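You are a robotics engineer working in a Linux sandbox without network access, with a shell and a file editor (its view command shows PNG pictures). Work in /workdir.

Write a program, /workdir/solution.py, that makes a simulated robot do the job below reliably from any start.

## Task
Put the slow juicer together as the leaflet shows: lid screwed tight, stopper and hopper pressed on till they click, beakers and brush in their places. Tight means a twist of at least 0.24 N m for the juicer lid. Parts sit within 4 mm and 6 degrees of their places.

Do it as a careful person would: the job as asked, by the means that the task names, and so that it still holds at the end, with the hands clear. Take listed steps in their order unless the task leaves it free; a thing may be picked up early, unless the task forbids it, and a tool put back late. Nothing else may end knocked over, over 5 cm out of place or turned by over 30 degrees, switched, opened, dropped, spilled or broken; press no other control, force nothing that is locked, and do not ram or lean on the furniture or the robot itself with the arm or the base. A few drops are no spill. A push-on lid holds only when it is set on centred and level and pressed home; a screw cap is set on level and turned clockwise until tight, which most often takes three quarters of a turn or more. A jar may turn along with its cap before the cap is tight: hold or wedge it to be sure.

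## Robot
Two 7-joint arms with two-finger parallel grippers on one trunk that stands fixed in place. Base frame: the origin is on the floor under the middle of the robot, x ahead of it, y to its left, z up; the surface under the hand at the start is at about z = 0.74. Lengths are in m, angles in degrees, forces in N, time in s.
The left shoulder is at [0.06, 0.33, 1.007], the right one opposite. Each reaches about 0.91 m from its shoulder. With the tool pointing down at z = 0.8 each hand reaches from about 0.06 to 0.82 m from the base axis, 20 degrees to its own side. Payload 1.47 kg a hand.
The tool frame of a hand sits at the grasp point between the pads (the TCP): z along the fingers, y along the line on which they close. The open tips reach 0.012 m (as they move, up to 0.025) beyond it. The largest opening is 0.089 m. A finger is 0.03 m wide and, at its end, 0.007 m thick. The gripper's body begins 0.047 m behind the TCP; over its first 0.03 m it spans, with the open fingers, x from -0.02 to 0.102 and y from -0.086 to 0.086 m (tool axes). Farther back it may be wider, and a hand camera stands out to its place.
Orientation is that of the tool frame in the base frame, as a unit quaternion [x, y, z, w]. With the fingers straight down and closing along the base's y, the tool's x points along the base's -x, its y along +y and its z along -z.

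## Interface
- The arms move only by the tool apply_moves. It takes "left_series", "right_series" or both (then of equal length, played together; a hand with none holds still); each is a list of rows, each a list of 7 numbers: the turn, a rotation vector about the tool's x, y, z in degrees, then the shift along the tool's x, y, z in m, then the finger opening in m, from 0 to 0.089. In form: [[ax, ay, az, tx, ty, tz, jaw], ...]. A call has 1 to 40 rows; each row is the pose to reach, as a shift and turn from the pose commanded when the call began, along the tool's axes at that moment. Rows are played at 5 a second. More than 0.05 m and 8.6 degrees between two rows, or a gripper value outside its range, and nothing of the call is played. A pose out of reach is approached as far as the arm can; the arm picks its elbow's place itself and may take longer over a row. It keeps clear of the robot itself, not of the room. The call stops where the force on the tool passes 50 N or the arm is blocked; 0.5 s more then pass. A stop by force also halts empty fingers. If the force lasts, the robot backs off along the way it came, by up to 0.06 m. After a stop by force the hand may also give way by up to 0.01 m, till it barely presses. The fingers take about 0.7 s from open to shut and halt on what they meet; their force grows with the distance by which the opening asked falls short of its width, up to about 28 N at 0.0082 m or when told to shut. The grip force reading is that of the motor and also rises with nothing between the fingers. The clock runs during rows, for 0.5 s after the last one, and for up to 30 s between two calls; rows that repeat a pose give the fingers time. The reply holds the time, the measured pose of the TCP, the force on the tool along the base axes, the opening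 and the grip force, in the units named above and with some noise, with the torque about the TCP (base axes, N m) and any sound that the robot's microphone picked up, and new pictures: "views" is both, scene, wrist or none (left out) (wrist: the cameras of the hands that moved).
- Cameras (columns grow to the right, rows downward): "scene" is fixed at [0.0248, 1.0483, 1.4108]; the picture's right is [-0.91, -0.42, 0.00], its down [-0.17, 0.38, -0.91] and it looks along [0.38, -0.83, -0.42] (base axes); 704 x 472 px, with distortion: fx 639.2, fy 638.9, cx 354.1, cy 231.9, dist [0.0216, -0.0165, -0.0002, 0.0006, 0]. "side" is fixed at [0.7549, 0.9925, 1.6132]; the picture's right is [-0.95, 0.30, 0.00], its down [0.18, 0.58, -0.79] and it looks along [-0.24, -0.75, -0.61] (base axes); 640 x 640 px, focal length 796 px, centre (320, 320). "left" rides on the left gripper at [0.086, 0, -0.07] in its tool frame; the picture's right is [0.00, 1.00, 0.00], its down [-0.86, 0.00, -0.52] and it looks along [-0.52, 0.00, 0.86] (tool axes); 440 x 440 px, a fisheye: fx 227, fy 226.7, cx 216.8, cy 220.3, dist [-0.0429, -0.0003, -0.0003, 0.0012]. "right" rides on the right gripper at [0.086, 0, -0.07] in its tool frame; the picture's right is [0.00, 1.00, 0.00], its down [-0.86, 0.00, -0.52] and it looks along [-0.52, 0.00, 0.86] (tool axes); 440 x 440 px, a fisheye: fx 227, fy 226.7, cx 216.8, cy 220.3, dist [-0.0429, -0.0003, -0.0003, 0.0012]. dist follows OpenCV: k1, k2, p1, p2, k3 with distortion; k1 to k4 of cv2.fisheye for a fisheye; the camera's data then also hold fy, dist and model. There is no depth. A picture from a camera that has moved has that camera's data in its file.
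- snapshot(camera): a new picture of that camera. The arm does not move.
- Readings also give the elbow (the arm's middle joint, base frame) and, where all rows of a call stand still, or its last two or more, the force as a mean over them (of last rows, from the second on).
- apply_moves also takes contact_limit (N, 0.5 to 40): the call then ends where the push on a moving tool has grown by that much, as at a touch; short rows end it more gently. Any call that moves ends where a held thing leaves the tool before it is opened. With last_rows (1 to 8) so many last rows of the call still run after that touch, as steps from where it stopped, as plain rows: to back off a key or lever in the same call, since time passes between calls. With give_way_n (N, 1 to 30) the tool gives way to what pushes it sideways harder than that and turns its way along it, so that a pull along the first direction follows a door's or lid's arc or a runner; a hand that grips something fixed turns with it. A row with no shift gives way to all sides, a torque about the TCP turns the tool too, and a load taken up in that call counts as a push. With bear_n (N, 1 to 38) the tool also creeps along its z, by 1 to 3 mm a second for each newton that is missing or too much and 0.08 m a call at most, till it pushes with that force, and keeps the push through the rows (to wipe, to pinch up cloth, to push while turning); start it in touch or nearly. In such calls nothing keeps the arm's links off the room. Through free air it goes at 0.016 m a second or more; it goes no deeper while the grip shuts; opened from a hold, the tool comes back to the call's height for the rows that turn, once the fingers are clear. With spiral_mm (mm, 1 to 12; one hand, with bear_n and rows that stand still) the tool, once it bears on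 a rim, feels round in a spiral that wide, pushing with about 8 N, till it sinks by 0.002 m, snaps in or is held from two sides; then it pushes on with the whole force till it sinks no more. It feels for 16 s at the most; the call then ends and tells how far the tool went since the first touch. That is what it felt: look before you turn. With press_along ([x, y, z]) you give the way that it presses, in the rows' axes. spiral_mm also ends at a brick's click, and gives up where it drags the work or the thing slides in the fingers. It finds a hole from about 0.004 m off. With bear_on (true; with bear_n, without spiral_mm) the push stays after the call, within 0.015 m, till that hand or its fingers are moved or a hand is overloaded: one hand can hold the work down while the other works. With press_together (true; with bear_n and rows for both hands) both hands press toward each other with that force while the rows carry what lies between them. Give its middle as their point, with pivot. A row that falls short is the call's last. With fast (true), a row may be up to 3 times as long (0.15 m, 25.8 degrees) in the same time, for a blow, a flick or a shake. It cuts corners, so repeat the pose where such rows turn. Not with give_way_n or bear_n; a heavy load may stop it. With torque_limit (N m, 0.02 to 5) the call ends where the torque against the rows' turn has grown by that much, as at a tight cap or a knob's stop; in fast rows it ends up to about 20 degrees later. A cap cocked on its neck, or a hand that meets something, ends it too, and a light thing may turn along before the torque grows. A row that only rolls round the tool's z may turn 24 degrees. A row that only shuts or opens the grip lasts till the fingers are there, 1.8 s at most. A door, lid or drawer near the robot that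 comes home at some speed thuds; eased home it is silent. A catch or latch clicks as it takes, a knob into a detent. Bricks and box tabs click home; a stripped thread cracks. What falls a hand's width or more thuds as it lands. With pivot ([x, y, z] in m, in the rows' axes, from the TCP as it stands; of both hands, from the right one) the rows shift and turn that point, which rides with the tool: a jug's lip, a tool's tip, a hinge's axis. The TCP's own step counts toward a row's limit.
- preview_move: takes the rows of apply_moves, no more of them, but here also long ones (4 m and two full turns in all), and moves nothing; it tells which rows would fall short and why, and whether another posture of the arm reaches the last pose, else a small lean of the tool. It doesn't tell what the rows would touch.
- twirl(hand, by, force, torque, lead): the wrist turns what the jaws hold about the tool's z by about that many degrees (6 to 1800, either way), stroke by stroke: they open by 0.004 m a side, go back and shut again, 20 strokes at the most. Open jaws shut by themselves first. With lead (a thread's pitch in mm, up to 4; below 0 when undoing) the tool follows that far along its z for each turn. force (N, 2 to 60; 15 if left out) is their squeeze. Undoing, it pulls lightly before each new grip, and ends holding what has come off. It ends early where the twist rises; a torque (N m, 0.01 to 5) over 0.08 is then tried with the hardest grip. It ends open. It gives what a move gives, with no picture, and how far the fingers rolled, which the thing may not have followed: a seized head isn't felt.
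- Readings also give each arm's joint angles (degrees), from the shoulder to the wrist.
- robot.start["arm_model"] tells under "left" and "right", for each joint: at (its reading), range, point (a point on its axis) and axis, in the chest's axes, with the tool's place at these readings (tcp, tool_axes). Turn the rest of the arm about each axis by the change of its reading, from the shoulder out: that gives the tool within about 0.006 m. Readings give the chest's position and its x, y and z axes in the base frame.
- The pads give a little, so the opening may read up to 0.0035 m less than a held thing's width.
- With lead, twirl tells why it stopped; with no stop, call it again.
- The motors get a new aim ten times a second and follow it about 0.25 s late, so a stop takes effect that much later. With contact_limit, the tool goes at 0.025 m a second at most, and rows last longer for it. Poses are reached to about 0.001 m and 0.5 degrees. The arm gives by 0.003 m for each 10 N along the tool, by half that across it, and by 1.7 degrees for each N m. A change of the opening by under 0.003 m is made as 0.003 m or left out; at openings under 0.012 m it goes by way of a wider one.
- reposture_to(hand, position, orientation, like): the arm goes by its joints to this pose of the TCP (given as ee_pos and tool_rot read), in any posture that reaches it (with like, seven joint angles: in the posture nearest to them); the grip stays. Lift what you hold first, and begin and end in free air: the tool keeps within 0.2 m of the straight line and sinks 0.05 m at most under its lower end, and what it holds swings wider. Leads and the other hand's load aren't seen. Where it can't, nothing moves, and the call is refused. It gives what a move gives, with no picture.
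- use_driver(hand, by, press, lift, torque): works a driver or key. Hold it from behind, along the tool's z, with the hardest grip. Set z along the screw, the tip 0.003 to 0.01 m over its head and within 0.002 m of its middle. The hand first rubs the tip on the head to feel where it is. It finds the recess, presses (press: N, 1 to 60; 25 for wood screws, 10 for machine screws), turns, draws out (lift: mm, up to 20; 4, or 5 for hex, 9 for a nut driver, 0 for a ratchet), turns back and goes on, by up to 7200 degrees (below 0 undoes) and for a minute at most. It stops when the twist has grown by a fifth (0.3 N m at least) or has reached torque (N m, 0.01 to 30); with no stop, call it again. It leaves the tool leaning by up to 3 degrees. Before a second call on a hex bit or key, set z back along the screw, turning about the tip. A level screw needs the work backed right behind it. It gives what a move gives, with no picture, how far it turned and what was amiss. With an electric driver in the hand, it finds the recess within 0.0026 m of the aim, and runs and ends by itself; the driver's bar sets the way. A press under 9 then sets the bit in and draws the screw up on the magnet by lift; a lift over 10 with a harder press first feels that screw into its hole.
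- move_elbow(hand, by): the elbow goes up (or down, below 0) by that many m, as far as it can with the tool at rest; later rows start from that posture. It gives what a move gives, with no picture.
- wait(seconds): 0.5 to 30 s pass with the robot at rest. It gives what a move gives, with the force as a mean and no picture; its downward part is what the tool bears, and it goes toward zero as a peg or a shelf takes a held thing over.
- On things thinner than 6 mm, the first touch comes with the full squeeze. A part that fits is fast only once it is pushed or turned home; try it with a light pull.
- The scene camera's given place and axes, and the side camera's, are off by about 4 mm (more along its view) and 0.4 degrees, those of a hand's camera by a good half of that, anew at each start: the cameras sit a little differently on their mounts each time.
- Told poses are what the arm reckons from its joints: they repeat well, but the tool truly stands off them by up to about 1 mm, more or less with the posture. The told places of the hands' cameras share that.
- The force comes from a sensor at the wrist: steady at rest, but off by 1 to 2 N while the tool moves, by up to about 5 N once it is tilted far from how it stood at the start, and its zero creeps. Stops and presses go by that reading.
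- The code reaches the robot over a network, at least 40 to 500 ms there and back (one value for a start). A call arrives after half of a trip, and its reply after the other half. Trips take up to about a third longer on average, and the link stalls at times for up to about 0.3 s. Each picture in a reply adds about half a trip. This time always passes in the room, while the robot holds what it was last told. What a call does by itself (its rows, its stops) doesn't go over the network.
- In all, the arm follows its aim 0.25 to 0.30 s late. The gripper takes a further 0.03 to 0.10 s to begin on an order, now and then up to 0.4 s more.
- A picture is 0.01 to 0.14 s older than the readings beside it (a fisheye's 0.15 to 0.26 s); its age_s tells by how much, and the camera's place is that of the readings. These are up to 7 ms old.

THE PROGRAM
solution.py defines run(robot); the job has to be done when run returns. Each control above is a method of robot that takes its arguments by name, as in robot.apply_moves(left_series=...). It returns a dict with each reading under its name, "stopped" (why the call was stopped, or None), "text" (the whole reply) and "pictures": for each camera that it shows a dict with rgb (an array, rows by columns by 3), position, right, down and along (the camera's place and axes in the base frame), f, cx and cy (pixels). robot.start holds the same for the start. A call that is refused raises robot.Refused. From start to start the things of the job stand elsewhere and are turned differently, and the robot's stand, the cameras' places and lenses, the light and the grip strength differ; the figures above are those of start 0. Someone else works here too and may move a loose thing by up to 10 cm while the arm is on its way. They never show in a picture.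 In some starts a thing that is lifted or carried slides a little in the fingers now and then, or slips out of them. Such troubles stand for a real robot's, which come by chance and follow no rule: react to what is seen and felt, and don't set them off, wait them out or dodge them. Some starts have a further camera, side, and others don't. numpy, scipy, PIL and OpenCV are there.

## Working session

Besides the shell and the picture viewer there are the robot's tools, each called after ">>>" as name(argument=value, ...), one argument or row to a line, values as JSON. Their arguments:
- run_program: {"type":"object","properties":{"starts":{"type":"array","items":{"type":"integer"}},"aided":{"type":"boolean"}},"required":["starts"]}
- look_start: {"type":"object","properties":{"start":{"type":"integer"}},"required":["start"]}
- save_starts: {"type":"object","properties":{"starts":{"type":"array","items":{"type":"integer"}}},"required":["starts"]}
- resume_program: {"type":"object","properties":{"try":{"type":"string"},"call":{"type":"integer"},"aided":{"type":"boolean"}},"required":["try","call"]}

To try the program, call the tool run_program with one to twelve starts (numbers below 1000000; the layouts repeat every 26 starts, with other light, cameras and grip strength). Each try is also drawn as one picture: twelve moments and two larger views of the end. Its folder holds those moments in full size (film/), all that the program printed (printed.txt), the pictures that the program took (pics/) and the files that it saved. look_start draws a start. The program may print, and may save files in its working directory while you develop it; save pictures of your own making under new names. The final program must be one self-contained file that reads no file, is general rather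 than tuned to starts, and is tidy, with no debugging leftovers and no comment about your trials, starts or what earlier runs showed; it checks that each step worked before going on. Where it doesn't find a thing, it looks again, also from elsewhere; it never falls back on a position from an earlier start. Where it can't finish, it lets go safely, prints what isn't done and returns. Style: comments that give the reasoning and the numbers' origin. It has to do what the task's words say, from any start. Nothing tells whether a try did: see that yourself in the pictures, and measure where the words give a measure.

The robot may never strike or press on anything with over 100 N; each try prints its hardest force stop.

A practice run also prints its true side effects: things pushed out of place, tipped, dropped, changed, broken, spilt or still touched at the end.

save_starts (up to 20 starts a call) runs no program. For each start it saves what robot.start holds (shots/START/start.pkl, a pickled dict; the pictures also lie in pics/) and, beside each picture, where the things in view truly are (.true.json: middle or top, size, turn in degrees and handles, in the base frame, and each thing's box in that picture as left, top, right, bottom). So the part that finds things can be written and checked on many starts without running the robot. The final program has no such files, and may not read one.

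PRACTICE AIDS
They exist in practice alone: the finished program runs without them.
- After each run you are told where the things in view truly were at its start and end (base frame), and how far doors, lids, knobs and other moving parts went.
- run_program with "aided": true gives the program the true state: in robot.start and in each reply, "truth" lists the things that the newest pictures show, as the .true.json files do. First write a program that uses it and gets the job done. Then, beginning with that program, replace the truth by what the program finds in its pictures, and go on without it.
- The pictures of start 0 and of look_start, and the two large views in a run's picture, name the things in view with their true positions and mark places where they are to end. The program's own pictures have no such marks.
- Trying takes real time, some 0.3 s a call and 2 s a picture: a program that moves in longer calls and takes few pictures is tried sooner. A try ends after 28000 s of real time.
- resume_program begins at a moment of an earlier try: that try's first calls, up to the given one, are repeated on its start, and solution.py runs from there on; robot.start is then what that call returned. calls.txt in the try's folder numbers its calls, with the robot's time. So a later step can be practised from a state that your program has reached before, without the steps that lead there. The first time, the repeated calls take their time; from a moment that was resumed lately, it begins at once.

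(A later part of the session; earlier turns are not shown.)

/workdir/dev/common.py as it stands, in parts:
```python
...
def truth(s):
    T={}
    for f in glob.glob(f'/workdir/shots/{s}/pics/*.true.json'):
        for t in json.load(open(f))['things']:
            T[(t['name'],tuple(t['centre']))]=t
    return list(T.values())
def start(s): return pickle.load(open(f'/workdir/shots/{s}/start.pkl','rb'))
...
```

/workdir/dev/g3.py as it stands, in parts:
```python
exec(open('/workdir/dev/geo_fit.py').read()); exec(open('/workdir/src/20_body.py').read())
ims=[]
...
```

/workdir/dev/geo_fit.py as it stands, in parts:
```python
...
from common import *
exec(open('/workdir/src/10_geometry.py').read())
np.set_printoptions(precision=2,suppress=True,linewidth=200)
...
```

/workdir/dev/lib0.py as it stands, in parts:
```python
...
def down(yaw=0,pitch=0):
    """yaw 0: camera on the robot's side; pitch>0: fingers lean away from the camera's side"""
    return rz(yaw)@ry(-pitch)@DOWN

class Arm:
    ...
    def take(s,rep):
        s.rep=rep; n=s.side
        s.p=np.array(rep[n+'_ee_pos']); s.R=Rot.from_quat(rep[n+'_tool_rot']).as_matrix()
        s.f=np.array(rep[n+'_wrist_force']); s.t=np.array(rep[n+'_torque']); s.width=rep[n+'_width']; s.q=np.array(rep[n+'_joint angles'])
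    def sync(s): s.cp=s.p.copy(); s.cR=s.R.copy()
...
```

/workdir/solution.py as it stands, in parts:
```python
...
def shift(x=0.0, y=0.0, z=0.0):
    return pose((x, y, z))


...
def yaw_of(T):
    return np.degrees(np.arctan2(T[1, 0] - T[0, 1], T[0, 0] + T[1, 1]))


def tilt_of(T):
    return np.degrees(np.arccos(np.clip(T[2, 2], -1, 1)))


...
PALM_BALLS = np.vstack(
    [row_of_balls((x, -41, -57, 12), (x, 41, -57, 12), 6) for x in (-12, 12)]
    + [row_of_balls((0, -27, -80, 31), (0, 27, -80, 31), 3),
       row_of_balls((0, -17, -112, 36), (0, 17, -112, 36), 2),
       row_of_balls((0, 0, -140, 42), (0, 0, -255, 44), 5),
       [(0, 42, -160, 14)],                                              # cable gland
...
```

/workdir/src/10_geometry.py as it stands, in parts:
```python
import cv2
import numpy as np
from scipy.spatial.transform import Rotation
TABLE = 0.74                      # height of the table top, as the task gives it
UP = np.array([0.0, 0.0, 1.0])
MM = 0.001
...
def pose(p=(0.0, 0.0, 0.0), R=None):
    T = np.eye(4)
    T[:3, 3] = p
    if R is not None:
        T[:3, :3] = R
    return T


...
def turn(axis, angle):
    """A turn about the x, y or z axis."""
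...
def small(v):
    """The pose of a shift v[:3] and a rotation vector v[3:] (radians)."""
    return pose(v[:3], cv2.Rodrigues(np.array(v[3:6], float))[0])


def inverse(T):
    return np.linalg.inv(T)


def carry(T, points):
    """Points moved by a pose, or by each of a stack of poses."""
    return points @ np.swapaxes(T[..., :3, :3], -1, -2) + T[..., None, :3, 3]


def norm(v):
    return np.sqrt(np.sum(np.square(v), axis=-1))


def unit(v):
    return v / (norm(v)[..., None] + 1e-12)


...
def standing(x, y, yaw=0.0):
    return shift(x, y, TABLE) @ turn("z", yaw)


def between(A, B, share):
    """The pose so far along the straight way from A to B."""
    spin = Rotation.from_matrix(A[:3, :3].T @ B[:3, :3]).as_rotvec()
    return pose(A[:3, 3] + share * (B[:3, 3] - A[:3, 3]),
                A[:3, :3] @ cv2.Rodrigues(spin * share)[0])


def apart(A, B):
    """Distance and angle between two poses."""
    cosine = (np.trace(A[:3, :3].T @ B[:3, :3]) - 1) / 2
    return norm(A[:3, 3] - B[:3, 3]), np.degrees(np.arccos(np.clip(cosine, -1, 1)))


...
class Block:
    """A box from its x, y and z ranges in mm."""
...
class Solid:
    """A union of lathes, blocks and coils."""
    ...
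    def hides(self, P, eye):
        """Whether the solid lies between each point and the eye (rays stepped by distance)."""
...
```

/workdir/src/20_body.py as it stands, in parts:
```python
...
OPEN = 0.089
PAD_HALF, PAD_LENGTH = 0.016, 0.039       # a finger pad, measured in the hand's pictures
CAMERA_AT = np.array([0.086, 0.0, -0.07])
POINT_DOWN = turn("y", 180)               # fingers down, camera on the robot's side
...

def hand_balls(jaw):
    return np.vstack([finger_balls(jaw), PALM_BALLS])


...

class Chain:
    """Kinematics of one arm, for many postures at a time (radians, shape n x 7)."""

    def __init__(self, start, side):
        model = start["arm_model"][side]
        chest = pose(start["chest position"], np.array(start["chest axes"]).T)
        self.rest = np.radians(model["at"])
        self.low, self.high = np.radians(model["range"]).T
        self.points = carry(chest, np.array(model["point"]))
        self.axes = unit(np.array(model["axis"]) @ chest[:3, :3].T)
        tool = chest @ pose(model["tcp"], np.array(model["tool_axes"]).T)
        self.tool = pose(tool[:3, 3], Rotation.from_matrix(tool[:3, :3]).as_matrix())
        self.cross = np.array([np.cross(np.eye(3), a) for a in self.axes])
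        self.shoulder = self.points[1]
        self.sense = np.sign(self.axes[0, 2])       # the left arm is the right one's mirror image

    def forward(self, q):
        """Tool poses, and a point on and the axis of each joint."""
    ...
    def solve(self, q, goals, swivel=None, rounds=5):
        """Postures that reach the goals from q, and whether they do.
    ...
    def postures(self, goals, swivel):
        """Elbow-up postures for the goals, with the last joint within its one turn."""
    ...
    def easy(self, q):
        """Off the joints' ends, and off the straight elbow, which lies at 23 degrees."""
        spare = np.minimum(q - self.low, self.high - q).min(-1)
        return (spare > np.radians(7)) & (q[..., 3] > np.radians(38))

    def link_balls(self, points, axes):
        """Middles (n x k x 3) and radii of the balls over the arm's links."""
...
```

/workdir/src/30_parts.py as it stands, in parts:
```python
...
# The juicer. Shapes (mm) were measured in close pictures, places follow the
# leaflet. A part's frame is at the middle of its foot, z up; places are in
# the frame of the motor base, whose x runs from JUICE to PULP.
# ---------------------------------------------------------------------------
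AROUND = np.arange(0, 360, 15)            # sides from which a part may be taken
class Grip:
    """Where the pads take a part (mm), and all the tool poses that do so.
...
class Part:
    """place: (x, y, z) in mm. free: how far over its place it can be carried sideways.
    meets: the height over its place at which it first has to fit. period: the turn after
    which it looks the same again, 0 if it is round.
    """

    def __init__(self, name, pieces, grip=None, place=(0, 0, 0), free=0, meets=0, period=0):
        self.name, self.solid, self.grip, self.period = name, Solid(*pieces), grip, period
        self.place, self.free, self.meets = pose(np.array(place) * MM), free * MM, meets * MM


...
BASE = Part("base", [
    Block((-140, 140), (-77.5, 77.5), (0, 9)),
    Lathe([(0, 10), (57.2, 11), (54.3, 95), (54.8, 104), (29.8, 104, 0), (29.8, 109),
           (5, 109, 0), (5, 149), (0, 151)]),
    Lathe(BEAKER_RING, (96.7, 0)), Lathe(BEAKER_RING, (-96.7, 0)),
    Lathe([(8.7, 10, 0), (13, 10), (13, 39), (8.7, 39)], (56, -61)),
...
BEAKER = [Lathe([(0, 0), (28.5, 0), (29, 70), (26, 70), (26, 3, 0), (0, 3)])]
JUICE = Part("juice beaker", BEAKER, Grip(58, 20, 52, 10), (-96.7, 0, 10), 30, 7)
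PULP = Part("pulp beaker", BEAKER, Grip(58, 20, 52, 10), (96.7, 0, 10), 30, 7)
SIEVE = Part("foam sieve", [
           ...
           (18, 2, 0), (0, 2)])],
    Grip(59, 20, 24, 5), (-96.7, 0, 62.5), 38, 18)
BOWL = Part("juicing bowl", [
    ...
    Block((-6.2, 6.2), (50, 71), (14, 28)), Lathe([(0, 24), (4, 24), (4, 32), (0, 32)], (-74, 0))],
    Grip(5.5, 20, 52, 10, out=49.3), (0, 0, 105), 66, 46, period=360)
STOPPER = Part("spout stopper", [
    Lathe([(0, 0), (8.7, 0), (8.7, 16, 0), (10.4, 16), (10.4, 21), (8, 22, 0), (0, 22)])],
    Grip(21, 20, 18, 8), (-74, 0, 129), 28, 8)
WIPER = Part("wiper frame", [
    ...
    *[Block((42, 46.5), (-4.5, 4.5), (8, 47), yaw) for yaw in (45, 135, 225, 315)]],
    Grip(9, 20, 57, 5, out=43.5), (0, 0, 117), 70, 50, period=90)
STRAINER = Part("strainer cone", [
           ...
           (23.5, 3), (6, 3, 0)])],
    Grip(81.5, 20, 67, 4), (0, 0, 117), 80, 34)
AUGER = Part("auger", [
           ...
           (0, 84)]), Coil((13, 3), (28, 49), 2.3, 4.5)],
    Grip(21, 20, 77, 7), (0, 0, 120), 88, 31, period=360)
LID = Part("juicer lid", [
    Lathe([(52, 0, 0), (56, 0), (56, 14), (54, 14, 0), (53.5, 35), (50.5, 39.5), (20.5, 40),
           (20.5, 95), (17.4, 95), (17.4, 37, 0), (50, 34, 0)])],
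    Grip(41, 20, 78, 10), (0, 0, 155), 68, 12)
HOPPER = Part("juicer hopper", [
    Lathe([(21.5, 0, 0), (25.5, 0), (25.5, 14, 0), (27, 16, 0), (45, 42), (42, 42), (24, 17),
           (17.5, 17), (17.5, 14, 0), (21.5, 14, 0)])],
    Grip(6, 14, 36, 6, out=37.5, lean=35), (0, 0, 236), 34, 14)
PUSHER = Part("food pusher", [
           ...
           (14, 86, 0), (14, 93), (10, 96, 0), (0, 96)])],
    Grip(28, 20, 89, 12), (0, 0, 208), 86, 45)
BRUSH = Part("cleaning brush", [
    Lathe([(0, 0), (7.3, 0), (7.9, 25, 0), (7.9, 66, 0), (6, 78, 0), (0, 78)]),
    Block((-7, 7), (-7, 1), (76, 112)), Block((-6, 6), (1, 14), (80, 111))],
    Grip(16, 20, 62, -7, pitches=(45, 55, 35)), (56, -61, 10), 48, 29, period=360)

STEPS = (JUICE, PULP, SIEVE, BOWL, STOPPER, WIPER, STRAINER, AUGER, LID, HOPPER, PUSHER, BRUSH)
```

```bash
cd /workdir && cat > src/40_sight.py <<'E'


# ---------------------------------------------------------------------------
# Sight: the edges that a solid should show are laid over a hand camera's
# picture, and its pose is changed until they match the picture's own edges.
# ---------------------------------------------------------------------------

def sample(image, pixels, method=cv2.INTER_LINEAR):
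    """The image at an n x m array of pixels; 0 outside of it."""
    return cv2.remap(image, pixels.astype(np.float32), None, method)


class View:
    """One picture of a hand's fisheye camera."""

    def __init__(self, picture, mount, tool, jaw):
        self.picture, self.tool = picture, tool
        axes = np.column_stack([picture[key] for key in ("right", "down", "along")])
        self.told = pose(picture["position"], Rotation.from_matrix(axes).as_matrix())
        self.remount(mount)
        self.image = cv2.GaussianBlur(np.float32(picture["rgb"]), (0, 0), 0.7)
        self.usable = self.beside_hand(jaw)
        # Edge direction as a doubled angle, so that light-dark and dark-light count alike.
        # Its length levels off at 1 from about 3 grey values a pixel, which is above the grain.
        gx, gy = (cv2.Scharr(self.image, -1, k, 1 - k) / 32 for k in (1, 0))
        xx, yy, xy = (np.mean(product, 2) for product in (gx * gx, gy * gy, gx * gy))
        self.flow = np.dstack([xx - yy, 2 * xy]) * (self.usable / (xx + yy + 5))[..., None]

    def remount(self, mount):
        """Allow for the camera sitting off its told place by this shift and turn."""
        self.T = self.told @ small(mount)
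        self.eye = self.T[:3, 3]

    def project(self, P):
        lens, Q = self.picture, (P - self.eye) @ self.T[:3, :3]
        out = np.hypot(Q[..., 0], Q[..., 1]) + 1e-9
        angle = np.arctan2(out, Q[..., 2])
        scale = angle * np.polyval([*lens["dist"][::-1], 1], angle ** 2) / out
        return Q[..., :2] * scale[..., None] * (lens["f"], lens["fy"]) + (lens["cx"], lens["cy"])

    def beside_hand(self, jaw):
        """1 where the picture shows the room: in the lens's circle, and off the own hand."""
        lens, mask = self.picture, np.zeros(self.image.shape[:2], np.uint8)
        cv2.circle(mask, (int(lens["cx"]), int(lens["cy"])), int(1.02 * lens["f"]), 1, -1)
        mask[:2] = mask[:, :2] = mask[:, -2:] = 0
        balls = hand_balls(jaw)
        middles = carry(self.tool, balls[:, :3])
        for middle, (u, v), (_, _, z, radius) in zip(middles, self.project(middles), balls):
            if z > CAMERA_AT[2]:
                size = lens["f"] * (radius + 2 * MM) / norm(middle - self.eye)
                cv2.circle(mask, (round(u), round(v)), round(size), 0, -1)
        return np.float32(cv2.morphologyEx(mask, cv2.MORPH_OPEN, np.ones((11, 11), np.uint8)))

    def shows(self, P, others=()):
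        """Whether points are in the picture, and not behind any (solid, pose) of the others."""
        shown = sample(self.usable, self.project(P)[None])[0] > 0.99
        for solid, T in others:
            back = inverse(T)
            shown[shown] = ~solid.hides(carry(back, P[shown]), carry(back, self.eye)[0])
        return shown

    def edges(self, solid, T, others=()):
        """The solid's edges that this picture should show, some four pixels apart."""
        eye = carry(inverse(T), self.eye)[0]
        P, D = solid.edges(eye, np.clip(norm(eye - solid.middle) / 60, 2 * MM, 5 * MM))
        shown = self.shows(carry(T, P), others)
        return P[shown], D[shown]

    def lay(self, P, D, T):
        """Pixels and directions in the picture of edges at a pose, or at a stack of poses."""
        pixels = self.project(carry(T, P))
        return pixels, unit(self.project(carry(T, P + D * MM)) - pixels)

    def support(self, P, D, poses):
        """For each pose, how many of the edge points lie on an edge that runs their way."""
        pixels, way = self.lay(P, D, poses)
        flow, (u, v) = sample(self.flow, pixels), np.moveaxis(way, -1, 0)
        return np.sum(flow[..., 0] * (v * v - u * u) - flow[..., 1] * 2 * u * v, -1)

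    def match(self, P, D, T, window):
        """The picture's edge within a window (pixels) of each point: place, normal, weight."""
        pixels, way = self.lay(P, D, T)
        normal, offsets = way[:, ::-1] * [1, -1], np.arange(-window - 1, window + 1.1, 0.5)
        line = pixels[:, None] + offsets[:, None] * normal[:, None]
        colours = sum(sample(self.image, line + k * way[:, None], cv2.INTER_CUBIC)
                      for k in (-1.2, 0, 1.2)) / 3
        slope = norm(colours[:, 2:] - colours[:, :-2]) / np.sqrt(3)
        offsets, inner = offsets[2:-2], slope[:, 1:-1]
        peak = (inner >= slope[:, 2:]) & (inner > slope[:, :-2])
        best = np.argmax(peak * np.sqrt(inner) * np.exp(-(offsets / window) ** 2), 1)
        each = np.arange(len(P))
        before, at, after = (slope[each, best + k] for k in range(3))
        found = peak[each, best]
        offset = offsets[best] + found * (before - after) / np.minimum(before - 2 * at + after, -1e-6) / 4
        return pixels + offset[:, None] * normal, normal, found * np.clip((at - 1) / 5, 0, 1)


def least_squares(misses, weights, x, spread):
    """The x that makes misses(x) (pixels) small, with outliers played down.

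    Each x is expected within its spread of 0. Neighbouring edge points err alike, so a
    point counts as if it were good to one pixel only.
    """
    free = np.flatnonzero(spread)
    x = np.array(x, float)
    for _ in range(3):
        miss = misses(x)
        J = np.column_stack([(misses(x + 1e-5 * (np.arange(len(x)) == k)) - miss) / 1e-5
                             for k in free])
        w = weights / (1 + (miss / 0.7) ** 2)
        x[free] -= np.linalg.solve(J.T @ (J * w[:, None]) + np.diag(spread[free] ** -2.0),
                                   J.T @ (w * miss) + x[free] / spread[free] ** 2)
    return x


def twist(x=0.0, y=0.0, z=0.0, about_x=0.0, about_y=0.0, about_z=0.0):
    """Shifts (mm) and turns (degrees) as small() takes them; of lists, every combination."""
    grid = np.stack(np.meshgrid(x, y, z, about_x, about_y, about_z), -1).reshape(-1, 6)
    return np.squeeze(grid * np.repeat([MM, np.pi / 180], 3))


def steps(reach, step):
    return np.arange(-reach, reach + step / 2, step)


Sighting = namedtuple("Sighting", "T score count")


def fit(views, solid, T, others, frame, spread, tries=None):
    """Match a solid that is thought to be at T; it may be off by the spread along frame's axes.

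    tries are offsets to begin from, of which the best is refined. The score is the share
    of its edge points, count in all, that the pictures bear out.
    """
    seen = [(view, *view.edges(solid, T, others)) for view in views]
    seen = [entry for entry in seen if len(entry[1]) > 5]
    count = sum(len(P) for _, P, _ in seen)
    if not count:
        return Sighting(T, 0.0, 0)
    local, x = inverse(frame) @ T, np.zeros(6)
    if tries is not None:
        poses = frame @ small(tries) @ local
        support = sum(view.support(P, D, poses) for view, P, D in seen) / count
        x = tries[np.argmax(support - 0.01 * norm(tries / (spread + 1e-9)))]
    for window in (3, 2, 1.5):
        found = [view.match(P, D, frame @ small(x) @ local, window) for view, P, D in seen]

        def misses(x):
            moved = frame @ small(x) @ local
            return np.concatenate([np.sum((view.project(carry(moved, P)) - pixels) * normal, 1)
                                   for (view, P, _), (pixels, normal, _) in zip(seen, found)])

        x = least_squares(misses, np.concatenate([f[2] for f in found]), x, spread)
    T = frame @ small(x) @ local
    return Sighting(T, sum(view.support(P, D, T[None])[0] for view, P, D in seen) / count, count)


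def calibrate(views, mount, things):
    """How one camera sits off its told place, from its views of (solid, pose) things.

    Only the true mount lets each thing stand at one spot in the views from all sides.
    """
    spread = np.concatenate([twist(3, 3, 3, 0.3, 0.3, 0.3)] + [twist(5, 5, about_z=3)] * len(things))
    x = np.r_[mount, np.zeros(6 * len(things))]
    seen = [(view, k, *view.edges(*thing, things[:k] + things[k + 1:]))
            for view in views for k, thing in enumerate(things)]
    seen = [entry for entry in seen if len(entry[2]) > 10]

    def arrange(x):
        for view in views:
            view.remount(x[:6])
        return np.array([T for _, T in things]) @ small(x[6:].reshape(-1, 6))

    for window in (3, 2, 1.5, 1.5):
        poses = arrange(x)
        found = [view.match(P, D, poses[k], window) for view, k, P, D in seen]

        def misses(x):
            moved = arrange(x)
            return np.concatenate([np.sum((view.project(carry(moved[k], P)) - pixels) * normal, 1)
                                   for (view, k, P, _), (pixels, normal, _) in zip(seen, found)])

        x = least_squares(misses, np.concatenate([f[2] for f in found]), x, spread)
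    arrange(x)
    return x[:6]
E
cat > src/50_world.py <<'E'


# ---------------------------------------------------------------------------
# What is known of the room
# ---------------------------------------------------------------------------

AMPLE = 0.03                              # more clearance than this is worth nothing more
LEAFLET = Solid(Block((0, 306), (-205, 205), (-8, 0)))            # x runs up the sheet
LEAFLET_LEAN = turn("y", -60)
DOOR_POST = Solid(Block((80, 200), (-50, 15), (0, 900)))          # stands proud of the wall


class World:
    def __init__(self):
        self.at = {}                      # the pose of each part that is in no hand
        self.fitted = {BASE}
        self.wall = None                  # y of the wall on the right
        self.leaflet = None

    def things(self, without=None):
        return [(part.solid, T) for part, T in self.at.items() if part is not without]

    def gaps(self, middles, radii, without=None):
        """Clearance of each ball. What is known less well counts as that much thicker."""
        radii = np.broadcast_to(radii, middles.shape[:-1])
        gaps = np.minimum(middles[..., 2] - TABLE, middles[..., 1] - self.wall - 6 * MM) - radii
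        things = [(part.solid, T, 0 if part in self.fitted else 3 * MM)
                  for part, T in self.at.items() if part is not without]
        things.append((DOOR_POST, standing(0, self.wall), 6 * MM))
        if self.leaflet is not None:
            things.append((LEAFLET, self.leaflet, 6 * MM))
        for solid, T, doubt in things:
            away = middles - carry(T, solid.middle)[0]
            near = np.einsum("...i,...i", away, away) < (solid.size + radii + AMPLE) ** 2
            if near.any():
                distance = solid.distance(carry(inverse(T), middles[near]))
                gaps[near] = np.minimum(gaps[near], distance - radii[near] - doubt)
        return np.minimum(gaps, AMPLE)

    def hand_gap(self, tools, balls, without=None):
        return self.gaps(carry(tools, balls[:, :3]), balls[:, 3], without).min(-1)
E
cat > src/60_arm.py <<'E'


# ---------------------------------------------------------------------------
# One arm: its calls to the robot, and the planning of its ways
# ---------------------------------------------------------------------------

class Setback(Exception):
    """A step did not go as planned; look again and have another try."""


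def ball_gap(middles, radii, others, other_radii):
    """The least gap between two sets of balls, for each of n postures."""
    squares = (np.sum(middles ** 2, -1)[..., None] + np.sum(others ** 2, -1)[..., None, :]
               - 2 * middles @ np.swapaxes(others, -1, -2))
    return (np.sqrt(np.abs(squares)) - radii[:, None] - other_radii).min((-1, -2))


class Arm:
    def __init__(self, robot, side, world):
        self.robot, self.side, self.world = robot, side, world
        self.chain = Chain(robot.start, side)
        self.inward = -np.sign(self.chain.shoulder[1])
        self.column = self.chain.shoulder - np.outer([0.0, 0.07, 0.14, 0.21], UP)
        self.other = None
        self.mount = np.zeros(6)
        self.jaw = OPEN
        self.held = self.hold = None      # the part in the fingers, and its pose in the tool frame
        self.read(robot.start)
        # At rest the hand hangs close before its own shoulder, clear of the other arm's work.
        rest = pose(self.chain.shoulder + [0.24, 0, 0.04]) @ turn("z", 180) @ POINT_DOWN
        self.resting = self.chain.postures(rest[None], np.radians([10 * self.inward]))[0][0]

    # -- calls

    def read(self, reply):
        def own(key):
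            return np.array(reply[f"{self.side}_{key}"])

        self.T = pose(own("ee_pos"), Rotation.from_quat(own("tool_rot")).as_matrix())
        self.q, self.width = np.radians(own("joint angles")), float(own("width"))
        self.force, self.torque = own("wrist_force"), own("torque")
        self.stopped, self.text = reply["stopped"], reply["text"]

    def play(self, poses, **options):
        """Rows through these poses. They count from the measured pose, which takes out sag."""
        rows = inverse(self.T) @ np.array(poses)
        spins = Rotation.from_matrix(rows[:, :3, :3]).as_rotvec(degrees=True)
        series = np.c_[spins, rows[:, :3, 3], np.full(len(rows), self.jaw)].tolist()
        self.read(self.robot.apply_moves(**{f"{self.side}_series": series}, **options))

    def line(self, A, B, step):
        distance, angle = apart(A, B)
        count = int(max(distance / step, angle / 6)) + 1
        return [between(A, B, (k + 1) / count) for k in range(count)]

    def move(self, *goals, step=0.02, **options):
        """Straight from goal to goal, a step a row. Tells whether nothing stopped it."""
        poses = [T for A, B in zip((self.T, *goals), goals) for T in self.line(A, B, step)]
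        for first in range(0, len(poses), 40):
            self.play(poses[first:first + 40], **options)
            if self.stopped:
                return False
        return True

    def set_jaw(self, jaw):
        self.jaw = min(jaw, OPEN)
        self.play([self.T])

    def wait(self, seconds=0.5):
        self.read(self.robot.wait(seconds=seconds))

    def look(self):
        self.wait()                       # a picture is up to 0.26 s older than its readings
        picture = self.robot.snapshot(camera=self.side)["pictures"][self.side]
        return View(picture, self.mount, self.T, self.width)

    # -- clearance

    def balls(self):
        """Balls over the hand and what it holds, in the tool frame."""
        balls = hand_balls(self.width)
        if self.held:
            load = carry(self.hold, self.held.solid.points)
            balls = np.vstack([balls, np.c_[load, np.full(len(load), 2 * MM)]])
        return balls

    def body(self, q):
        """Middles and radii of a few balls over the whole arm, for the other one to avoid."""
        tools, points, axes = self.chain.forward(q[None])
        links, radii = self.chain.link_balls(points, axes)
        return (np.vstack([links[0], self.column, carry(tools[0], HAND_HULL[:, :3])]),
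                np.r_[radii, [COLUMN] * len(self.column), HAND_HULL[:, 3]])

    def gap(self, q, other, balls=None):
        """Clearance of postures from the robot itself and, for links and balls, from the room."""
        tools, points, axes = self.chain.forward(q)
        links, radii = self.chain.link_balls(points, axes)
        sizes = HAND_HULL if balls is None else balls
        hand = carry(tools, sizes[:, :3])
        gaps = [self.world.gaps(links, radii).min(1),
                ball_gap(links, radii, *other) - 0.02,
                ball_gap(hand, sizes[:, 3], *other) - 0.02,
                ball_gap(hand, sizes[:, 3], links[:, :4], radii[:4]) - 0.01,
                ball_gap(hand, sizes[:, 3], self.column, COLUMN) - 0.01]
        if balls is not None:
            gaps.append(self.world.gaps(hand, balls[:, 3]).min(1))
        return np.minimum.reduce(gaps)

    # -- planning

    def reach(self, paths, cost, other=None):
        """For each path of tool poses (n x m), the best posture to begin it in, and its cost.

        The cost adds to the one given, and is infinite where the arm cannot follow.
        """
        other = self.other.body(self.other.resting if other is None else other)
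        swivels = self.inward * np.array([10.0, 30.0, 55.0, -15.0])
        costs = np.full((len(paths), len(swivels)), np.inf)
        firsts = np.zeros((*costs.shape, 7))
        path, choice = np.nonzero(np.isfinite(cost)[:, None] & (costs > 0))
        if len(path):
            first, able = self.chain.postures(paths[path, 0], np.radians(swivels[choice]))
            q, gap, bend = first, AMPLE, np.inf
            for goals in np.swapaxes(paths[path], 0, 1):
                q, reached = self.chain.solve(q, goals, rounds=7)
                able &= reached & self.chain.easy(q)
                gap, bend = np.minimum(gap, self.gap(q, other)), np.minimum(bend, q[:, 3])
            stretch = np.maximum(0, 1 - np.degrees(bend) / 60)
            costs[path, choice] = np.where(able & (gap > 4 * MM), cost[path] + 0.15 * choice
                                           + 3 * (1 - gap / AMPLE) + 3 * stretch, np.inf)
            firsts[path, choice] = first
        return firsts[np.arange(len(paths)), costs.argmin(1)], costs.min(1)

    def detours(self, q, other, balls):
        """Free postures above q and drawn in from it toward the middle of the arm's room."""
        tool = self.chain.forward(q[None])[0][0]
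        inward = unit((self.chain.shoulder + [0.33, 0.2 * self.inward, 0] - tool[:3, 3]) * [1, 1, 0])
        goals = np.array([pose(rise * UP + pull * inward) @ tool
                          for rise in (0.0, 0.06, 0.13, 0.21, 0.3) for pull in (0.0, 0.08, 0.2)])[1:]
        found, reached = self.chain.solve(np.tile(q, (len(goals), 1)), goals, rounds=14)
        return list(found[reached & self.chain.easy(found) & (self.gap(found, other, balls) > 0)])

    def route(self, goal):
        """The quickest clear way to a posture: the postures to pass, joint by joint."""
        other, balls = self.other.body(self.other.q), self.balls()
        nodes = [self.q, goal]
        ends = self.chain.forward(np.array(nodes))[0][:, :3, 3]
        at_ends = self.gap(np.array(nodes), other, balls)
        choices = []
        for end in (self.q, goal):
            found = self.detours(end, other, balls)
            choices.append([()] + [(len(nodes) + k,) for k in range(len(found))])
            nodes += found

        @cache
        def clear(a, b):
            count = int(np.abs(nodes[b] - nodes[a]) @ LEVERS / 0.02) + 3
            q = np.linspace(nodes[a], nodes[b], count)
            path = self.chain.forward(q)[0][:, :3, 3]
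            # Stay well within what reposture_to allows, so that it has no cause to go another way.
            if (norm(path - np.linspace(path[0], path[-1], count)).max() > 0.13
                    or path[:, 2].min() < path[[0, -1], 2].min() - 0.03):
                return False
            # Close to a tight end the way may be as tight; farther off it keeps 2 cm.
            need = np.min(at_ends - 3 * MM + 0.1 * norm(path[:, None] - ends), 1).clip(None, 0.02)
            return all((self.gap(q[k::3], other, balls) >= need[k::3]).all() for k in range(3))

        def seconds(way):                 # a call takes 1.2 s and another for each 0.9 rad
            moves = np.diff([nodes[k] for k in way], axis=0)
            return np.sum(1.2 + np.abs(moves).max(1) / 0.9 + 0.2 * norm(moves))

        for way in sorted(((0, *a, *b, 1) for a in choices[0] for b in choices[1]), key=seconds):
            if all(clear(a, b) for a, b in zip(way, way[1:])):
                return [nodes[k] for k in way[1:]]
        raise Setback(f"no clear way for the {self.side} arm")

    def travel(self, goal):
        if np.abs(goal - self.q).max() < np.radians(2):
            return
        for q in self.route(goal):
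            tool = self.chain.forward(q[None])[0][0]
            self.read(self.robot.reposture_to(
                hand=self.side, position=tool[:3, 3].tolist(), like=np.degrees(q).tolist(),
                orientation=Rotation.from_matrix(tool[:3, :3]).as_quat().tolist()))
            if self.stopped or apart(self.T, tool)[0] > 0.01:
                raise Setback(f"the {self.side} arm was held up: {self.stopped}")

    def rest(self):
        self.travel(self.resting)

    def go(self, tools, cost=None):
        """Travel to the handiest of some tool poses, with the other arm out of the way."""
        tools = np.array(tools)
        clear = self.world.hand_gap(tools, self.balls()) > 0.01
        q, cost = self.reach(tools[:, None], np.where(clear, 0 if cost is None else cost, np.inf))
        best = np.argmin(cost + 0.2 * norm(q - self.q))
        if not np.isfinite(cost[best]):
            raise Setback(f"out of the {self.side} arm's reach")
        self.other.rest()
        self.travel(q[best])
E
python - <<'E'
s=open('/workdir/src/10_geometry.py').read()
s=s.replace('import cv2\n','from collections import namedtuple\nfrom functools import cache\n\nimport cv2\n',1)
s=s.replace('''    """The pose of a shift v[:3] and a rotation vector v[3:] (radians)."""
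    return pose(v[:3], cv2.Rodrigues(np.array(v[3:6], float))[0])
''','''    """The pose of a shift v[:3] and a rotation vector v[3:] (radians), or a stack of them."""
    if v.ndim == 1:
        return pose(v[:3], cv2.Rodrigues(v[3:])[0])
    T = np.tile(np.eye(4), (len(v), 1, 1))
    T[:, :3, :3], T[:, :3, 3] = Rotation.from_rotvec(v[:, 3:]).as_matrix(), v[:, :3]
    return T
''')
open('/workdir/src/10_geometry.py','w').write(s)
s=open('/workdir/src/20_body.py').read()
s=s.replace('''

def hand_balls(jaw):''','''
HAND_HULL = np.array([(0, -35, -20, 50), (0, 35, -20, 50), (0, 0, -90, 66), (0, 0, -170, 56),
                      (78, 0, -84, 34)]) * MM                            # the same, roughly


def hand_balls(jaw):''')
s=s.replace('''

class Chain:''','''COLUMN = 0.066                            # radius of the pillar under each shoulder
LEVERS = np.array([0.5, 0.7, 0.4, 0.5, 0.3, 0.35, 0.1])     # hand's travel for a radian of a joint


class Chain:''')
open('/workdir/src/20_body.py','w').write(s)
E
```

```text
(no output)
```

```bash
cd /workdir && wc -l src/* && grep -n "HAND_HULL\|LEVERS\|namedtuple" src/10_geometry.py src/20_body.py && cat src/*.py > /tmp/all.py && time python /tmp/all.py
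```

```text
  263 src/10_geometry.py
  151 src/20_body.py
   96 src/30_parts.py
  185 src/40_sight.py
   41 src/50_world.py
  200 src/60_arm.py
  936 total
src/10_geometry.py:1:from collections import namedtuple
src/20_body.py:44:HAND_HULL = np.array([(0, -35, -20, 50), (0, 35, -20, 50), (0, 0, -90, 66), (0, 0, -170, 56),
src/20_body.py:63:LEVERS = np.array([0.5, 0.7, 0.4, 0.5, 0.3, 0.35, 0.1])     # hand's travel for a radian of a joint
real	0m0.481s
user	0m0.521s
sys	0m0.078s
```

```bash
cd /workdir && python - <<'E'
s=open('src/30_parts.py').read()
s=s.replace('''    """place: (x, y, z) in mm. free: how far over its place it can be carried sideways.
    meets: the height over its place at which it first has to fit. period: the turn after
    which it looks the same again, 0 if it is round.
    """

    def __init__(self, name, pieces, grip=None, place=(0, 0, 0), free=0, meets=0, period=0):
        self.name, self.solid, self.grip, self.period = name, Solid(*pieces), grip, period
        self.place, self.free, self.meets = pose(np.array(place) * MM), free * MM, meets * MM
''','''    """One part of the juicer.

    host, place: what it fits on, and where in that part's frame (mm).
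    free: how far over its place it is clear of everything. meets: how far over its place
    it first has to fit. period: the turn after which it looks the same, 0 if it is round.
    """

    def __init__(self, name, pieces, grip=None, host=None, place=(0, 0, 0), free=0, meets=0,
                 period=0):
        self.name, self.solid, self.grip, self.period = name, Solid(*pieces), grip, period
        self.host, self.place = host, pose(np.array(place) * MM)
        self.free, self.meets = free * MM, meets * MM
''')
for a,b in [("(-96.7, 0, 10)","BASE, (-96.7, 0, 10)"),("(96.7, 0, 10)","BASE, (96.7, 0, 10)"),("(-96.7, 0, 62.5)","JUICE, (0, 0, 52.5)"),
 ("(0, 0, 105)","BASE, (0, 0, 105)"),("(-74, 0, 129)","BOWL, (-74, 0, 24)"),("(0, 0, 117), 70","BOWL, (0, 0, 12), 70"),("(0, 0, 117), 80","BASE, (0, 0, 117), 80"),
 ("(0, 0, 120)","BASE, (0, 0, 120)"),("(0, 0, 155)","BOWL, (0, 0, 50)"),("(0, 0, 236)","LID, (0, 0, 81)"),("(0, 0, 208)","HOPPER, (0, 0, -28)"),("(56, -61, 10)","BASE, (56, -61, 10)"),("Grip(16, 20, 62, -7","Grip(16, 20, 47, -7")]:
    assert s.count(a)==1,a
    s=s.replace(a,b)
s=s.replace("# leaflet. A part's frame is at the middle of its foot, z up; places are in\n# the frame of the motor base, whose x runs from JUICE to PULP.","# leaflet. A part's frame is at the middle of its foot, z up; the base's and the\n# bowl's x runs from JUICE to PULP.")
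open('src/30_parts.py','w').write(s)
E
cat > src/70_job.py <<'E'


# ---------------------------------------------------------------------------
# The job
# ---------------------------------------------------------------------------

BACK = 0.055                              # the hand looks from this far back along its fingers
LIFT = 0.03


def level(T):
    """The frame at T's origin with the base's axes."""
    return pose(T[:3, 3])


class Job:
    def __init__(self, robot):
        self.robot, self.world = robot, World()
        self.left, self.right = self.arms = [Arm(robot, side, self.world) for side in ("left", "right")]
        self.left.other, self.right.other = self.right, self.left

    # -- looking

    def survey(self):
        self.world.wall = -0.49
        views = {}
        for arm in self.arms:
            views[arm] = []
            side = -arm.inward
            for x, y, z, yaw in ((0.42, 0.16, 1.04, 90), (0.44, 0.2, 1.02, 180), (0.62, 0.2, 1.04, 270),
                                 (0.64, 0.2, 1.02, 45)):
                arm.go([shift(x, side * y, z) @ turn("z", side * yaw) @ POINT_DOWN])
                views[arm].append(arm.look())
        self.find_all(views)
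        for arm in self.arms:
            arm.mount = calibrate(views[arm], arm.mount, self.world.things())
        for part in self.world.at:
            self.see_standing(views[self.left] + views[self.right], part)

    def scene(self, without):
        """The (solid, pose) of all that can hide something."""
        return self.world.things(without) + [(arm.held.solid, arm.T @ arm.hold)
                                             for arm in self.arms if arm.held not in (None, without)]

    def see_standing(self, views, part, reach=4):
        T = self.world.at[part]
        turns = 3 if part.period else 0
        seen = fit(views, part.solid, T, self.scene(part), pose(carry(T, part.solid.middle)[0]),
                   twist(reach, reach, about_z=turns),
                   twist(steps(reach, 1), steps(reach, 1), about_z=steps(2 * turns, 1.5)))
        if seen.score > 0.25:
            self.world.at[part] = seen.T
        return seen

    def see_held(self, arm, view):
        part = arm.held
        seen = fit([view], part.solid, arm.T @ arm.hold, self.scene(part), arm.T @ part.grip.point,
                   twist(1.5, 1, 1, 1, 3, 0), twist(x=steps(4.5, 1.5), z=steps(4.5, 1.5), about_y=steps(9, 1.5)))
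        if seen.score > 0.25:
            arm.hold = inverse(arm.T) @ seen.T
        return seen

    def see_fitted(self, views, part):
        T = self.world.at[part]
        seen = fit(views, part.solid, T, self.scene(part), T,
                   twist(1.5, 1.5, 4, 2, 2, 2 if part.period else 0), twist(z=steps(12, 1)))
        return seen

    # -- planning

    def hand_cost(self, part, tools, lift):
        """How tight it is for the hand to hold a part at these tool poses; infinite if it can't.

        The open hand comes or goes along its fingers, the shut one straight up or down.
        """
        world, grip = self.world, part.grip
        backs = np.array([shift(z=-d) for d in np.linspace(0, BACK, 4)])
        lifts = np.array([shift(z=h) for h in np.linspace(0, lift, 3)])
        gap = np.minimum(world.hand_gap(tools[:, None] @ backs, hand_balls(grip.open), part).min(1),
                         world.hand_gap(lifts @ tools[:, None], hand_balls(grip.width), part).min(1))
        palm = world.hand_gap(tools, PALM_BALLS).clip(None, 0.02)
        return np.where((gap > 0.3 * MM) & (palm > 3 * MM),
                        2 * (1 - gap.clip(None, 0.01) / 0.01) + 2 * (1 - palm / 0.02), np.inf)

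    def plan(self, part, seat):
        """The best arm, grip and posture to take a part, so that it can also be put on its seat."""
        grips = part.grip.tools
        shape = grips.shape[:2]
        picks, puts = ((T @ grips).reshape(-1, 4, 4) for T in (self.world.at[part], seat))
        pick_cost = self.hand_cost(part, picks, LIFT) + np.repeat(part.grip.rank, shape[1])
        put_cost = self.hand_cost(part, puts, part.free)
        keeps_turn = (AROUND[:, None] - AROUND) % (part.period or 1) == 0
        plans = []
        for arm in self.arms:
            q0, cost0 = arm.reach(np.stack([picks @ shift(z=-BACK), picks, shift(z=LIFT) @ picks], 1), pick_cost)
            q1, cost1 = arm.reach(np.stack([shift(z=part.free) @ puts, puts, puts @ shift(z=-BACK)], 1), put_cost)
            cost0 = cost0 + 0.1 * norm(q0 - arm.q)
            q0, q1 = q0.reshape(*shape, 1, 7), q1.reshape(shape[0], 1, -1, 7)
            cost = cost0.reshape(*shape, 1) + cost1.reshape(shape[0], 1, -1) + 0.2 * norm(q1 - q0)
            cost[:, ~keeps_turn] = np.inf
            style, side, _ = best = np.unravel_index(np.argmin(cost), cost.shape)
            plans.append((cost[best], arm, grips[style, side], q0[style, side, 0]))
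        return min(plans, key=lambda plan: plan[0])

    def seat(self, part):
        return self.world.at[part.host] @ part.place

    # -- steps

    def take(self, part):
        cost, arm, grip, q = self.plan(part, self.seat(part))
        if not np.isfinite(cost):
            raise Setback("no grip")
        arm.other.rest()
        arm.set_jaw(part.grip.open)
        arm.travel(q)
        self.see_standing([arm.look()], part, 8)
        tool = self.world.at[part] @ grip
        if not arm.move(tool @ shift(z=-0.035), tool, contact_limit=6):
            arm.move(tool @ shift(z=-BACK))
            raise Setback("the fingers met something")
        arm.set_jaw(0)
        arm.held, arm.hold = part, inverse(arm.T) @ self.world.at.pop(part)
        arm.move(shift(z=LIFT) @ arm.T, step=0.01)
        self.see_held(arm, arm.look())
        return arm

    def put(self, arm):
        part = arm.held
        yaws = np.arange(0, 360, part.period or 15)
        puts = np.array([self.seat(part) @ turn("z", yaw) for yaw in yaws]) @ inverse(arm.hold)
        q, cost = arm.reach(np.stack([shift(z=part.free) @ puts, puts, puts @ shift(z=-BACK)], 1),
                            self.hand_cost(part, shift(z=2 * MM) @ puts, part.free))
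        best = np.argmin(cost + 0.2 * norm(q - arm.q))
        if not np.isfinite(cost[best]):
            raise Setback("no way to put it")
        arm.travel(q[best])
        view = arm.look()
        self.see_held(arm, view)
        self.see_standing([view], part.host, 2)
        tool = self.seat(part) @ turn("z", yaws[best]) @ inverse(arm.hold)
        arm.move(shift(z=part.free - 8 * MM) @ tool)
        if arm.move(shift(z=part.meets + 6 * MM) @ tool, contact_limit=4):
            arm.move(shift(z=-5 * MM) @ tool, step=2 * MM, contact_limit=4)
        arm.wait()
        print("  short", (arm.T[2, 3] - tool[2, 3]) / MM)
        if arm.T[2, 3] - tool[2, 3] > 7 * MM and part is not LID:
            arm.play([arm.T] * 5, bear_n=8, spiral_mm=3)
        if part in (STOPPER, HOPPER):
            arm.play([arm.T] * 5, bear_n=8)
        self.world.at[part] = arm.T @ arm.hold
        self.world.fitted.add(part)
        arm.held = None
        arm.set_jaw(part.grip.open)
        arm.move(arm.T @ shift(z=-BACK), step=0.012)
        self.see_fitted([arm.look()], part)

    def run(self):
        self.survey()
        for part in STEPS:
            self.put(self.take(part))


def run(robot):
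    Job(robot).run()
E
cat > dev/hooks.py <<'E'


# ===== DEV HOOKS =====
import pickle, time, traceback
np.set_printoptions(precision=1, suppress=True, linewidth=200)
TRUE_NAME = {'base': 'juicer base'}
ALL = {p.name: p for p in (BASE,) + STEPS}
LOG = []
STATE = {'truth': None, 'n': 0, 'pic': 0, 't': 0, 'job': None}
OFFS = {'juicing bowl': (-0.0015, 0.0095), 'cleaning brush': (0, 0.0035)}
def true_of(part, truth=None):
    for t in (truth or STATE['truth'] or []):
        if t['name'] == TRUE_NAME.get(part.name, part.name): return t
def centre_of(part, T):
    return carry(T, np.array([*OFFS.get(part.name, (0, 0)), part.solid.height / 2]))[0]
def true_pose(part, t):
    T = turn('z', t['yaw'])
    if part is BRUSH and t['tilt'] > 45: T = T @ turn('x', -90) @ turn('z', 90)
    T[:3, 3] = t['centre'] - centre_of(part, T)
    return T
def descr(part, T):
    c = centre_of(part, T); t = true_of(part)
    s = f"c={c*1e3} yaw={yaw_of(T):.1f} tilt={tilt_of(T):.1f}"
    if t: s += f" | err={(c-t['centre'])*1e3} tyaw={t['yaw']} ttilt={t['tilt']}"
    return s
class Spy:
    def __init__(s, r): s.r = r; s.start = r.start; s.Refused = r.Refused
    def __getattr__(s, name):
        def call(**kw):
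            rep = getattr(s.r, name)(**kw); STATE['n'] += 1
            STATE['t'] = rep.get('time', STATE['t'])
            if name == 'snapshot':
                STATE['truth'] = rep.get('truth'); return rep
            side = kw.get('hand') or ('left' if 'left_series' in kw else 'right' if 'right_series' in kw else STATE.get('side', 'left')); STATE['side'] = side
            extra = [l for l in rep['text'].split('\n') if l and not l.startswith(('time', 'left_', 'right_', 'chest', 'pictures')) and 'joints allow' not in l]
            opts = {k: (len(v) if k.endswith('series') else v) for k, v in kw.items() if k not in ('hand', 'position', 'orientation', 'like')}
            print(f"    #{STATE['n']} t={rep['time']:.1f} {name[:5]} {side[0]} p={np.array(rep[side+'_ee_pos'])*1e3} F={rep[side+'_wrist_force']} M={rep[side+'_torque']} w={rep[side+'_width']*1e3:.1f} q={np.round(rep[side+'_joint angles']).astype(int).tolist()} {opts} {extra or ''}")
            return rep
        return call
def wrap_method(cls, name, after):
    f = getattr(cls, name)
    def g(self, *a, **k):
        t = time.process_time(); r = f(self, *a, **k); after(self, r, time.process_time() - t, *a); return r
    setattr(cls, name, g)
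def _look(arm, view, dt, *a):
    w = arm.world
    LOG.append(dict(n=STATE['n'], side=arm.side, tool=arm.T, jaw=arm.width, mount=arm.mount, truth=STATE['truth'], at={p.name: T for p, T in w.at.items()},
                    held=arm.held and arm.held.name, hold=arm.hold, fitted=[p.name for p in w.fitted], wall=w.wall, leaflet=w.leaflet,
                    mounts={a.side: a.mount for a in (arm, arm.other)}, jaws={a.side: a.jaw for a in (arm, arm.other)}, cam={k: v for k, v in view.picture.items() if k != 'rgb'}))
def install():
    wrap_method(Arm, 'look', _look)
    wrap_method(Job, 'see_standing', lambda j, r, dt, v, p, *a: print(f"  stand {p.name} s={r.score:.2f} n={r.count} {descr(p, r.T)} {dt:.1f}s"))
    wrap_method(Job, 'see_fitted', lambda j, r, dt, v, p, *a: print(f"  FITTED {p.name} s={r.score:.2f} n={r.count} {descr(p, r.T)}"))
    wrap_method(Job, 'see_held', lambda j, r, dt, arm, v, *a: print(f"  held {arm.held.name} s={r.score:.2f} n={r.count} {descr(arm.held, r.T)}"))
    wrap_method(Job, 'plan', lambda j, r, dt, p, *a: print(f"PLAN {p.name} cost={r[0]:.1f} {r[1].side} lean={180-tilt_of(r[2]):.0f} {dt:.1f}s"))
def _find_all(job, views):
    for part in ALL.values():
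        for l in LOG:
            t = true_of(part, l['truth'])
            if t:
                job.world.at[part] = T = true_pose(part, t)
                if part is not BRUSH: T[2, 3] = TABLE
    y = [t for l in LOG for t in l['truth'] if t['name'] == 'juicer leaflet'][0]['centre'][1]
    job.world.leaflet = standing(0.815, y) @ LEAFLET_LEAN; job.world.wall = y - 0.47
if not hasattr(Job, 'find_all'): Job.find_all = _find_all
_run = run
def run(robot):
    install()
    try:
        _run(Spy(robot))
    except Exception:
        print(traceback.format_exc())
    pickle.dump(LOG, open('log.pkl', 'wb'))
    print('cpu', time.process_time()); print(' ' * 2600)
E
cat > dev/build.sh <<'E'
#!/bin/sh
# build.sh [dev [extra.py]]
cd /workdir; cat src/*.py > solution.py
if [ "$1" = dev ]; then cat dev/hooks.py $2 >> solution.py; fi
python -c "import solution"; rm -rf __pycache__
E
chmod +x dev/build.sh
cat > dev/fake.py <<'E'
# kinematic stand-in for the robot: tests the planner offline
import sys,glob; sys.path.insert(0,'/workdir/dev')
from common import truth,start,sheet,loadpics
for f in sorted(glob.glob('/workdir/src/*.py'))+['/workdir/dev/hooks.py']: exec(compile(open(f).read(),f,'exec'))
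class Fake:
    class Refused(Exception): pass
    def __init__(s,n):
        s.start=start(n); s.K={k:Chain(s.start,k) for k in ('left','right')}; s.q={k:s.K[k].rest for k in s.K}; s.w={k:OPEN for k in s.K}; s.t=0; s.job=None; s.calls=0
    def T(s,k): return s.K[k].forward(s.q[k][None])[0][0]
    def rep(s):
        r=dict(stopped=None,text='',time=s.t); s.calls+=1
        for k in s.K:
            T=s.T(k); r.update({k+'_ee_pos':T[:3,3],k+'_tool_rot':Rotation.from_matrix(T[:3,:3]).as_quat(),k+'_joint angles':np.degrees(s.q[k]),k+'_width':s.w[k],k+'_wrist_force':[0,0,0],k+'_torque':[0,0,0]})
        return r
    def wait(s,seconds): s.t+=seconds; return s.rep()
    def reposture_to(s,hand,position,orientation,like):
        s.t+=1.2+np.abs(np.radians(like)-s.q[hand]).max()/0.9; s.q[hand]=np.radians(like); return s.rep()
    def apply_moves(s,**kw):
        for k in s.K:
            if k+'_series' in kw:
                T=s.T(k)
                for row in kw[k+'_series']:
                    q,ok=s.K[k].solve(s.q[k][None],(T@small(np.r_[row[3:6],np.radians(row[:3])]))[None],rounds=9); s.q[k]=q[0]; s.t+=0.2
                    if not ok[0]: print('   !! short')
                    s.w[k]=max(row[6],s.part.grip.width if row[6]==0 else 0)
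        s.t+=0.5; return s.rep()
def make(n):
    r=Fake(n); j=Job(r); tr=truth(n)
    for p in ALL.values():
        t=true_of(p,tr)
        if t:
            j.world.at[p]=T=true_pose(p,t)
            if p is not BRUSH: T[2,3]=TABLE
    y=[t for t in tr if t['name']=='juicer leaflet']
    y=y[0]['centre'][1] if y else {15:-.08,19:-.08,13:-.13,14:-.13,22:-.13}.get(n,-.03)
    j.world.leaflet=standing(0.815,y)@LEAFLET_LEAN; j.world.wall=y-0.47
    return r,j
E
cat > dev/p1.py <<'E'
exec(open('/workdir/dev/fake.py').read())
Arm.look=lambda s:None
for m in ('see_standing','see_held','see_fitted'): setattr(Job,m,lambda *a:None)
import builtins; P=print; print=lambda *a,**k: None if 'short' in str(a[0])[:8] and '!!' not in str(a[0]) else P(*a,**k)
for n in map(int,sys.argv[1:]) if len(sys.argv)>1 else range(26):
    r,j=make(n); out=[]; t0=time.time()
    for p in STEPS:
        r.part=p
        if p not in j.world.at: out.append(p.name[-4:]+':?'); j.world.at[p]=j.seat(p); j.world.fitted.add(p); continue
        pl=j.plan(p,j.seat(p)); s=f"{p.name.split()[0][:3] if 'juicer' not in p.name else p.name[7:10]}:{pl[1].side[0]}{180-tilt_of(pl[2]):.0f}/{pl[0]:.0f}"
        try: j.put(j.take(p))
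        except Setback as e:
            s+=f'[{e}]'
            for a in j.arms: a.held=None
            j.world.at[p]=j.seat(p); j.world.fitted.add(p)
        out.append(s)
    P(n,' '.join(out),f'T={r.t:.0f} calls={r.calls} cpu={time.time()-t0:.0f}',flush=True)
E
python dev/p1.py 0 14 4 5
```

```text
0 jui:r0/0 pul:r0/0 foa:l0/2 jui:l0/1 spo:l0/2 wip:r0/2 str:r0/0 aug:r15/2 lid:r0/0 hop:l35/0 foo:r30/2 cle:l45/inf[no grip] T=226 calls=152 cpu=17
14 jui:r15/1 pul:r0/1 foa:r0/2 jui:r0/1 spo:r0/1 wip:r0/2 str:r0/0 aug:r15/2 lid:r15/1 hop:l35/0 foo:r0/1 cle:l45/inf[no grip] T=227 calls=154 cpu=17
4 jui:l0/0 pul:l15/4 foa:l0/2 jui:l0/1 spo:l0/1 wip:r0/2 str:r15/2 aug:r15/2 lid:r15/1 hop:l35/0 foo:r15/2 cle:l45/inf[no grip] T=230 calls=154 cpu=16
5 jui:l0/1 pul:r0/1 foa:l0/2 jui:l0/1 spo:r0/1 wip:r0/2 str:r0/0 aug:r0/1 lid:r0/1 hop:l35/0 foo:r15/1 cle:l45/inf[no grip] T=239 calls=157 cpu=17
```

```bash
cd /workdir && sed -i 's/% (part.period or 1) == 0/% (part is not BRUSH and part.period or 1) == 0/; s/np.arange(0, 360, part.period or 15)/np.arange(0, 360, part is not BRUSH and part.period or 15)/' src/70_job.py && dev/build.sh dev && (OMP_NUM_THREADS=1 python dev/p1.py > /tmp/p1.txt 2>&1 &)
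```

```text
(no output)
```

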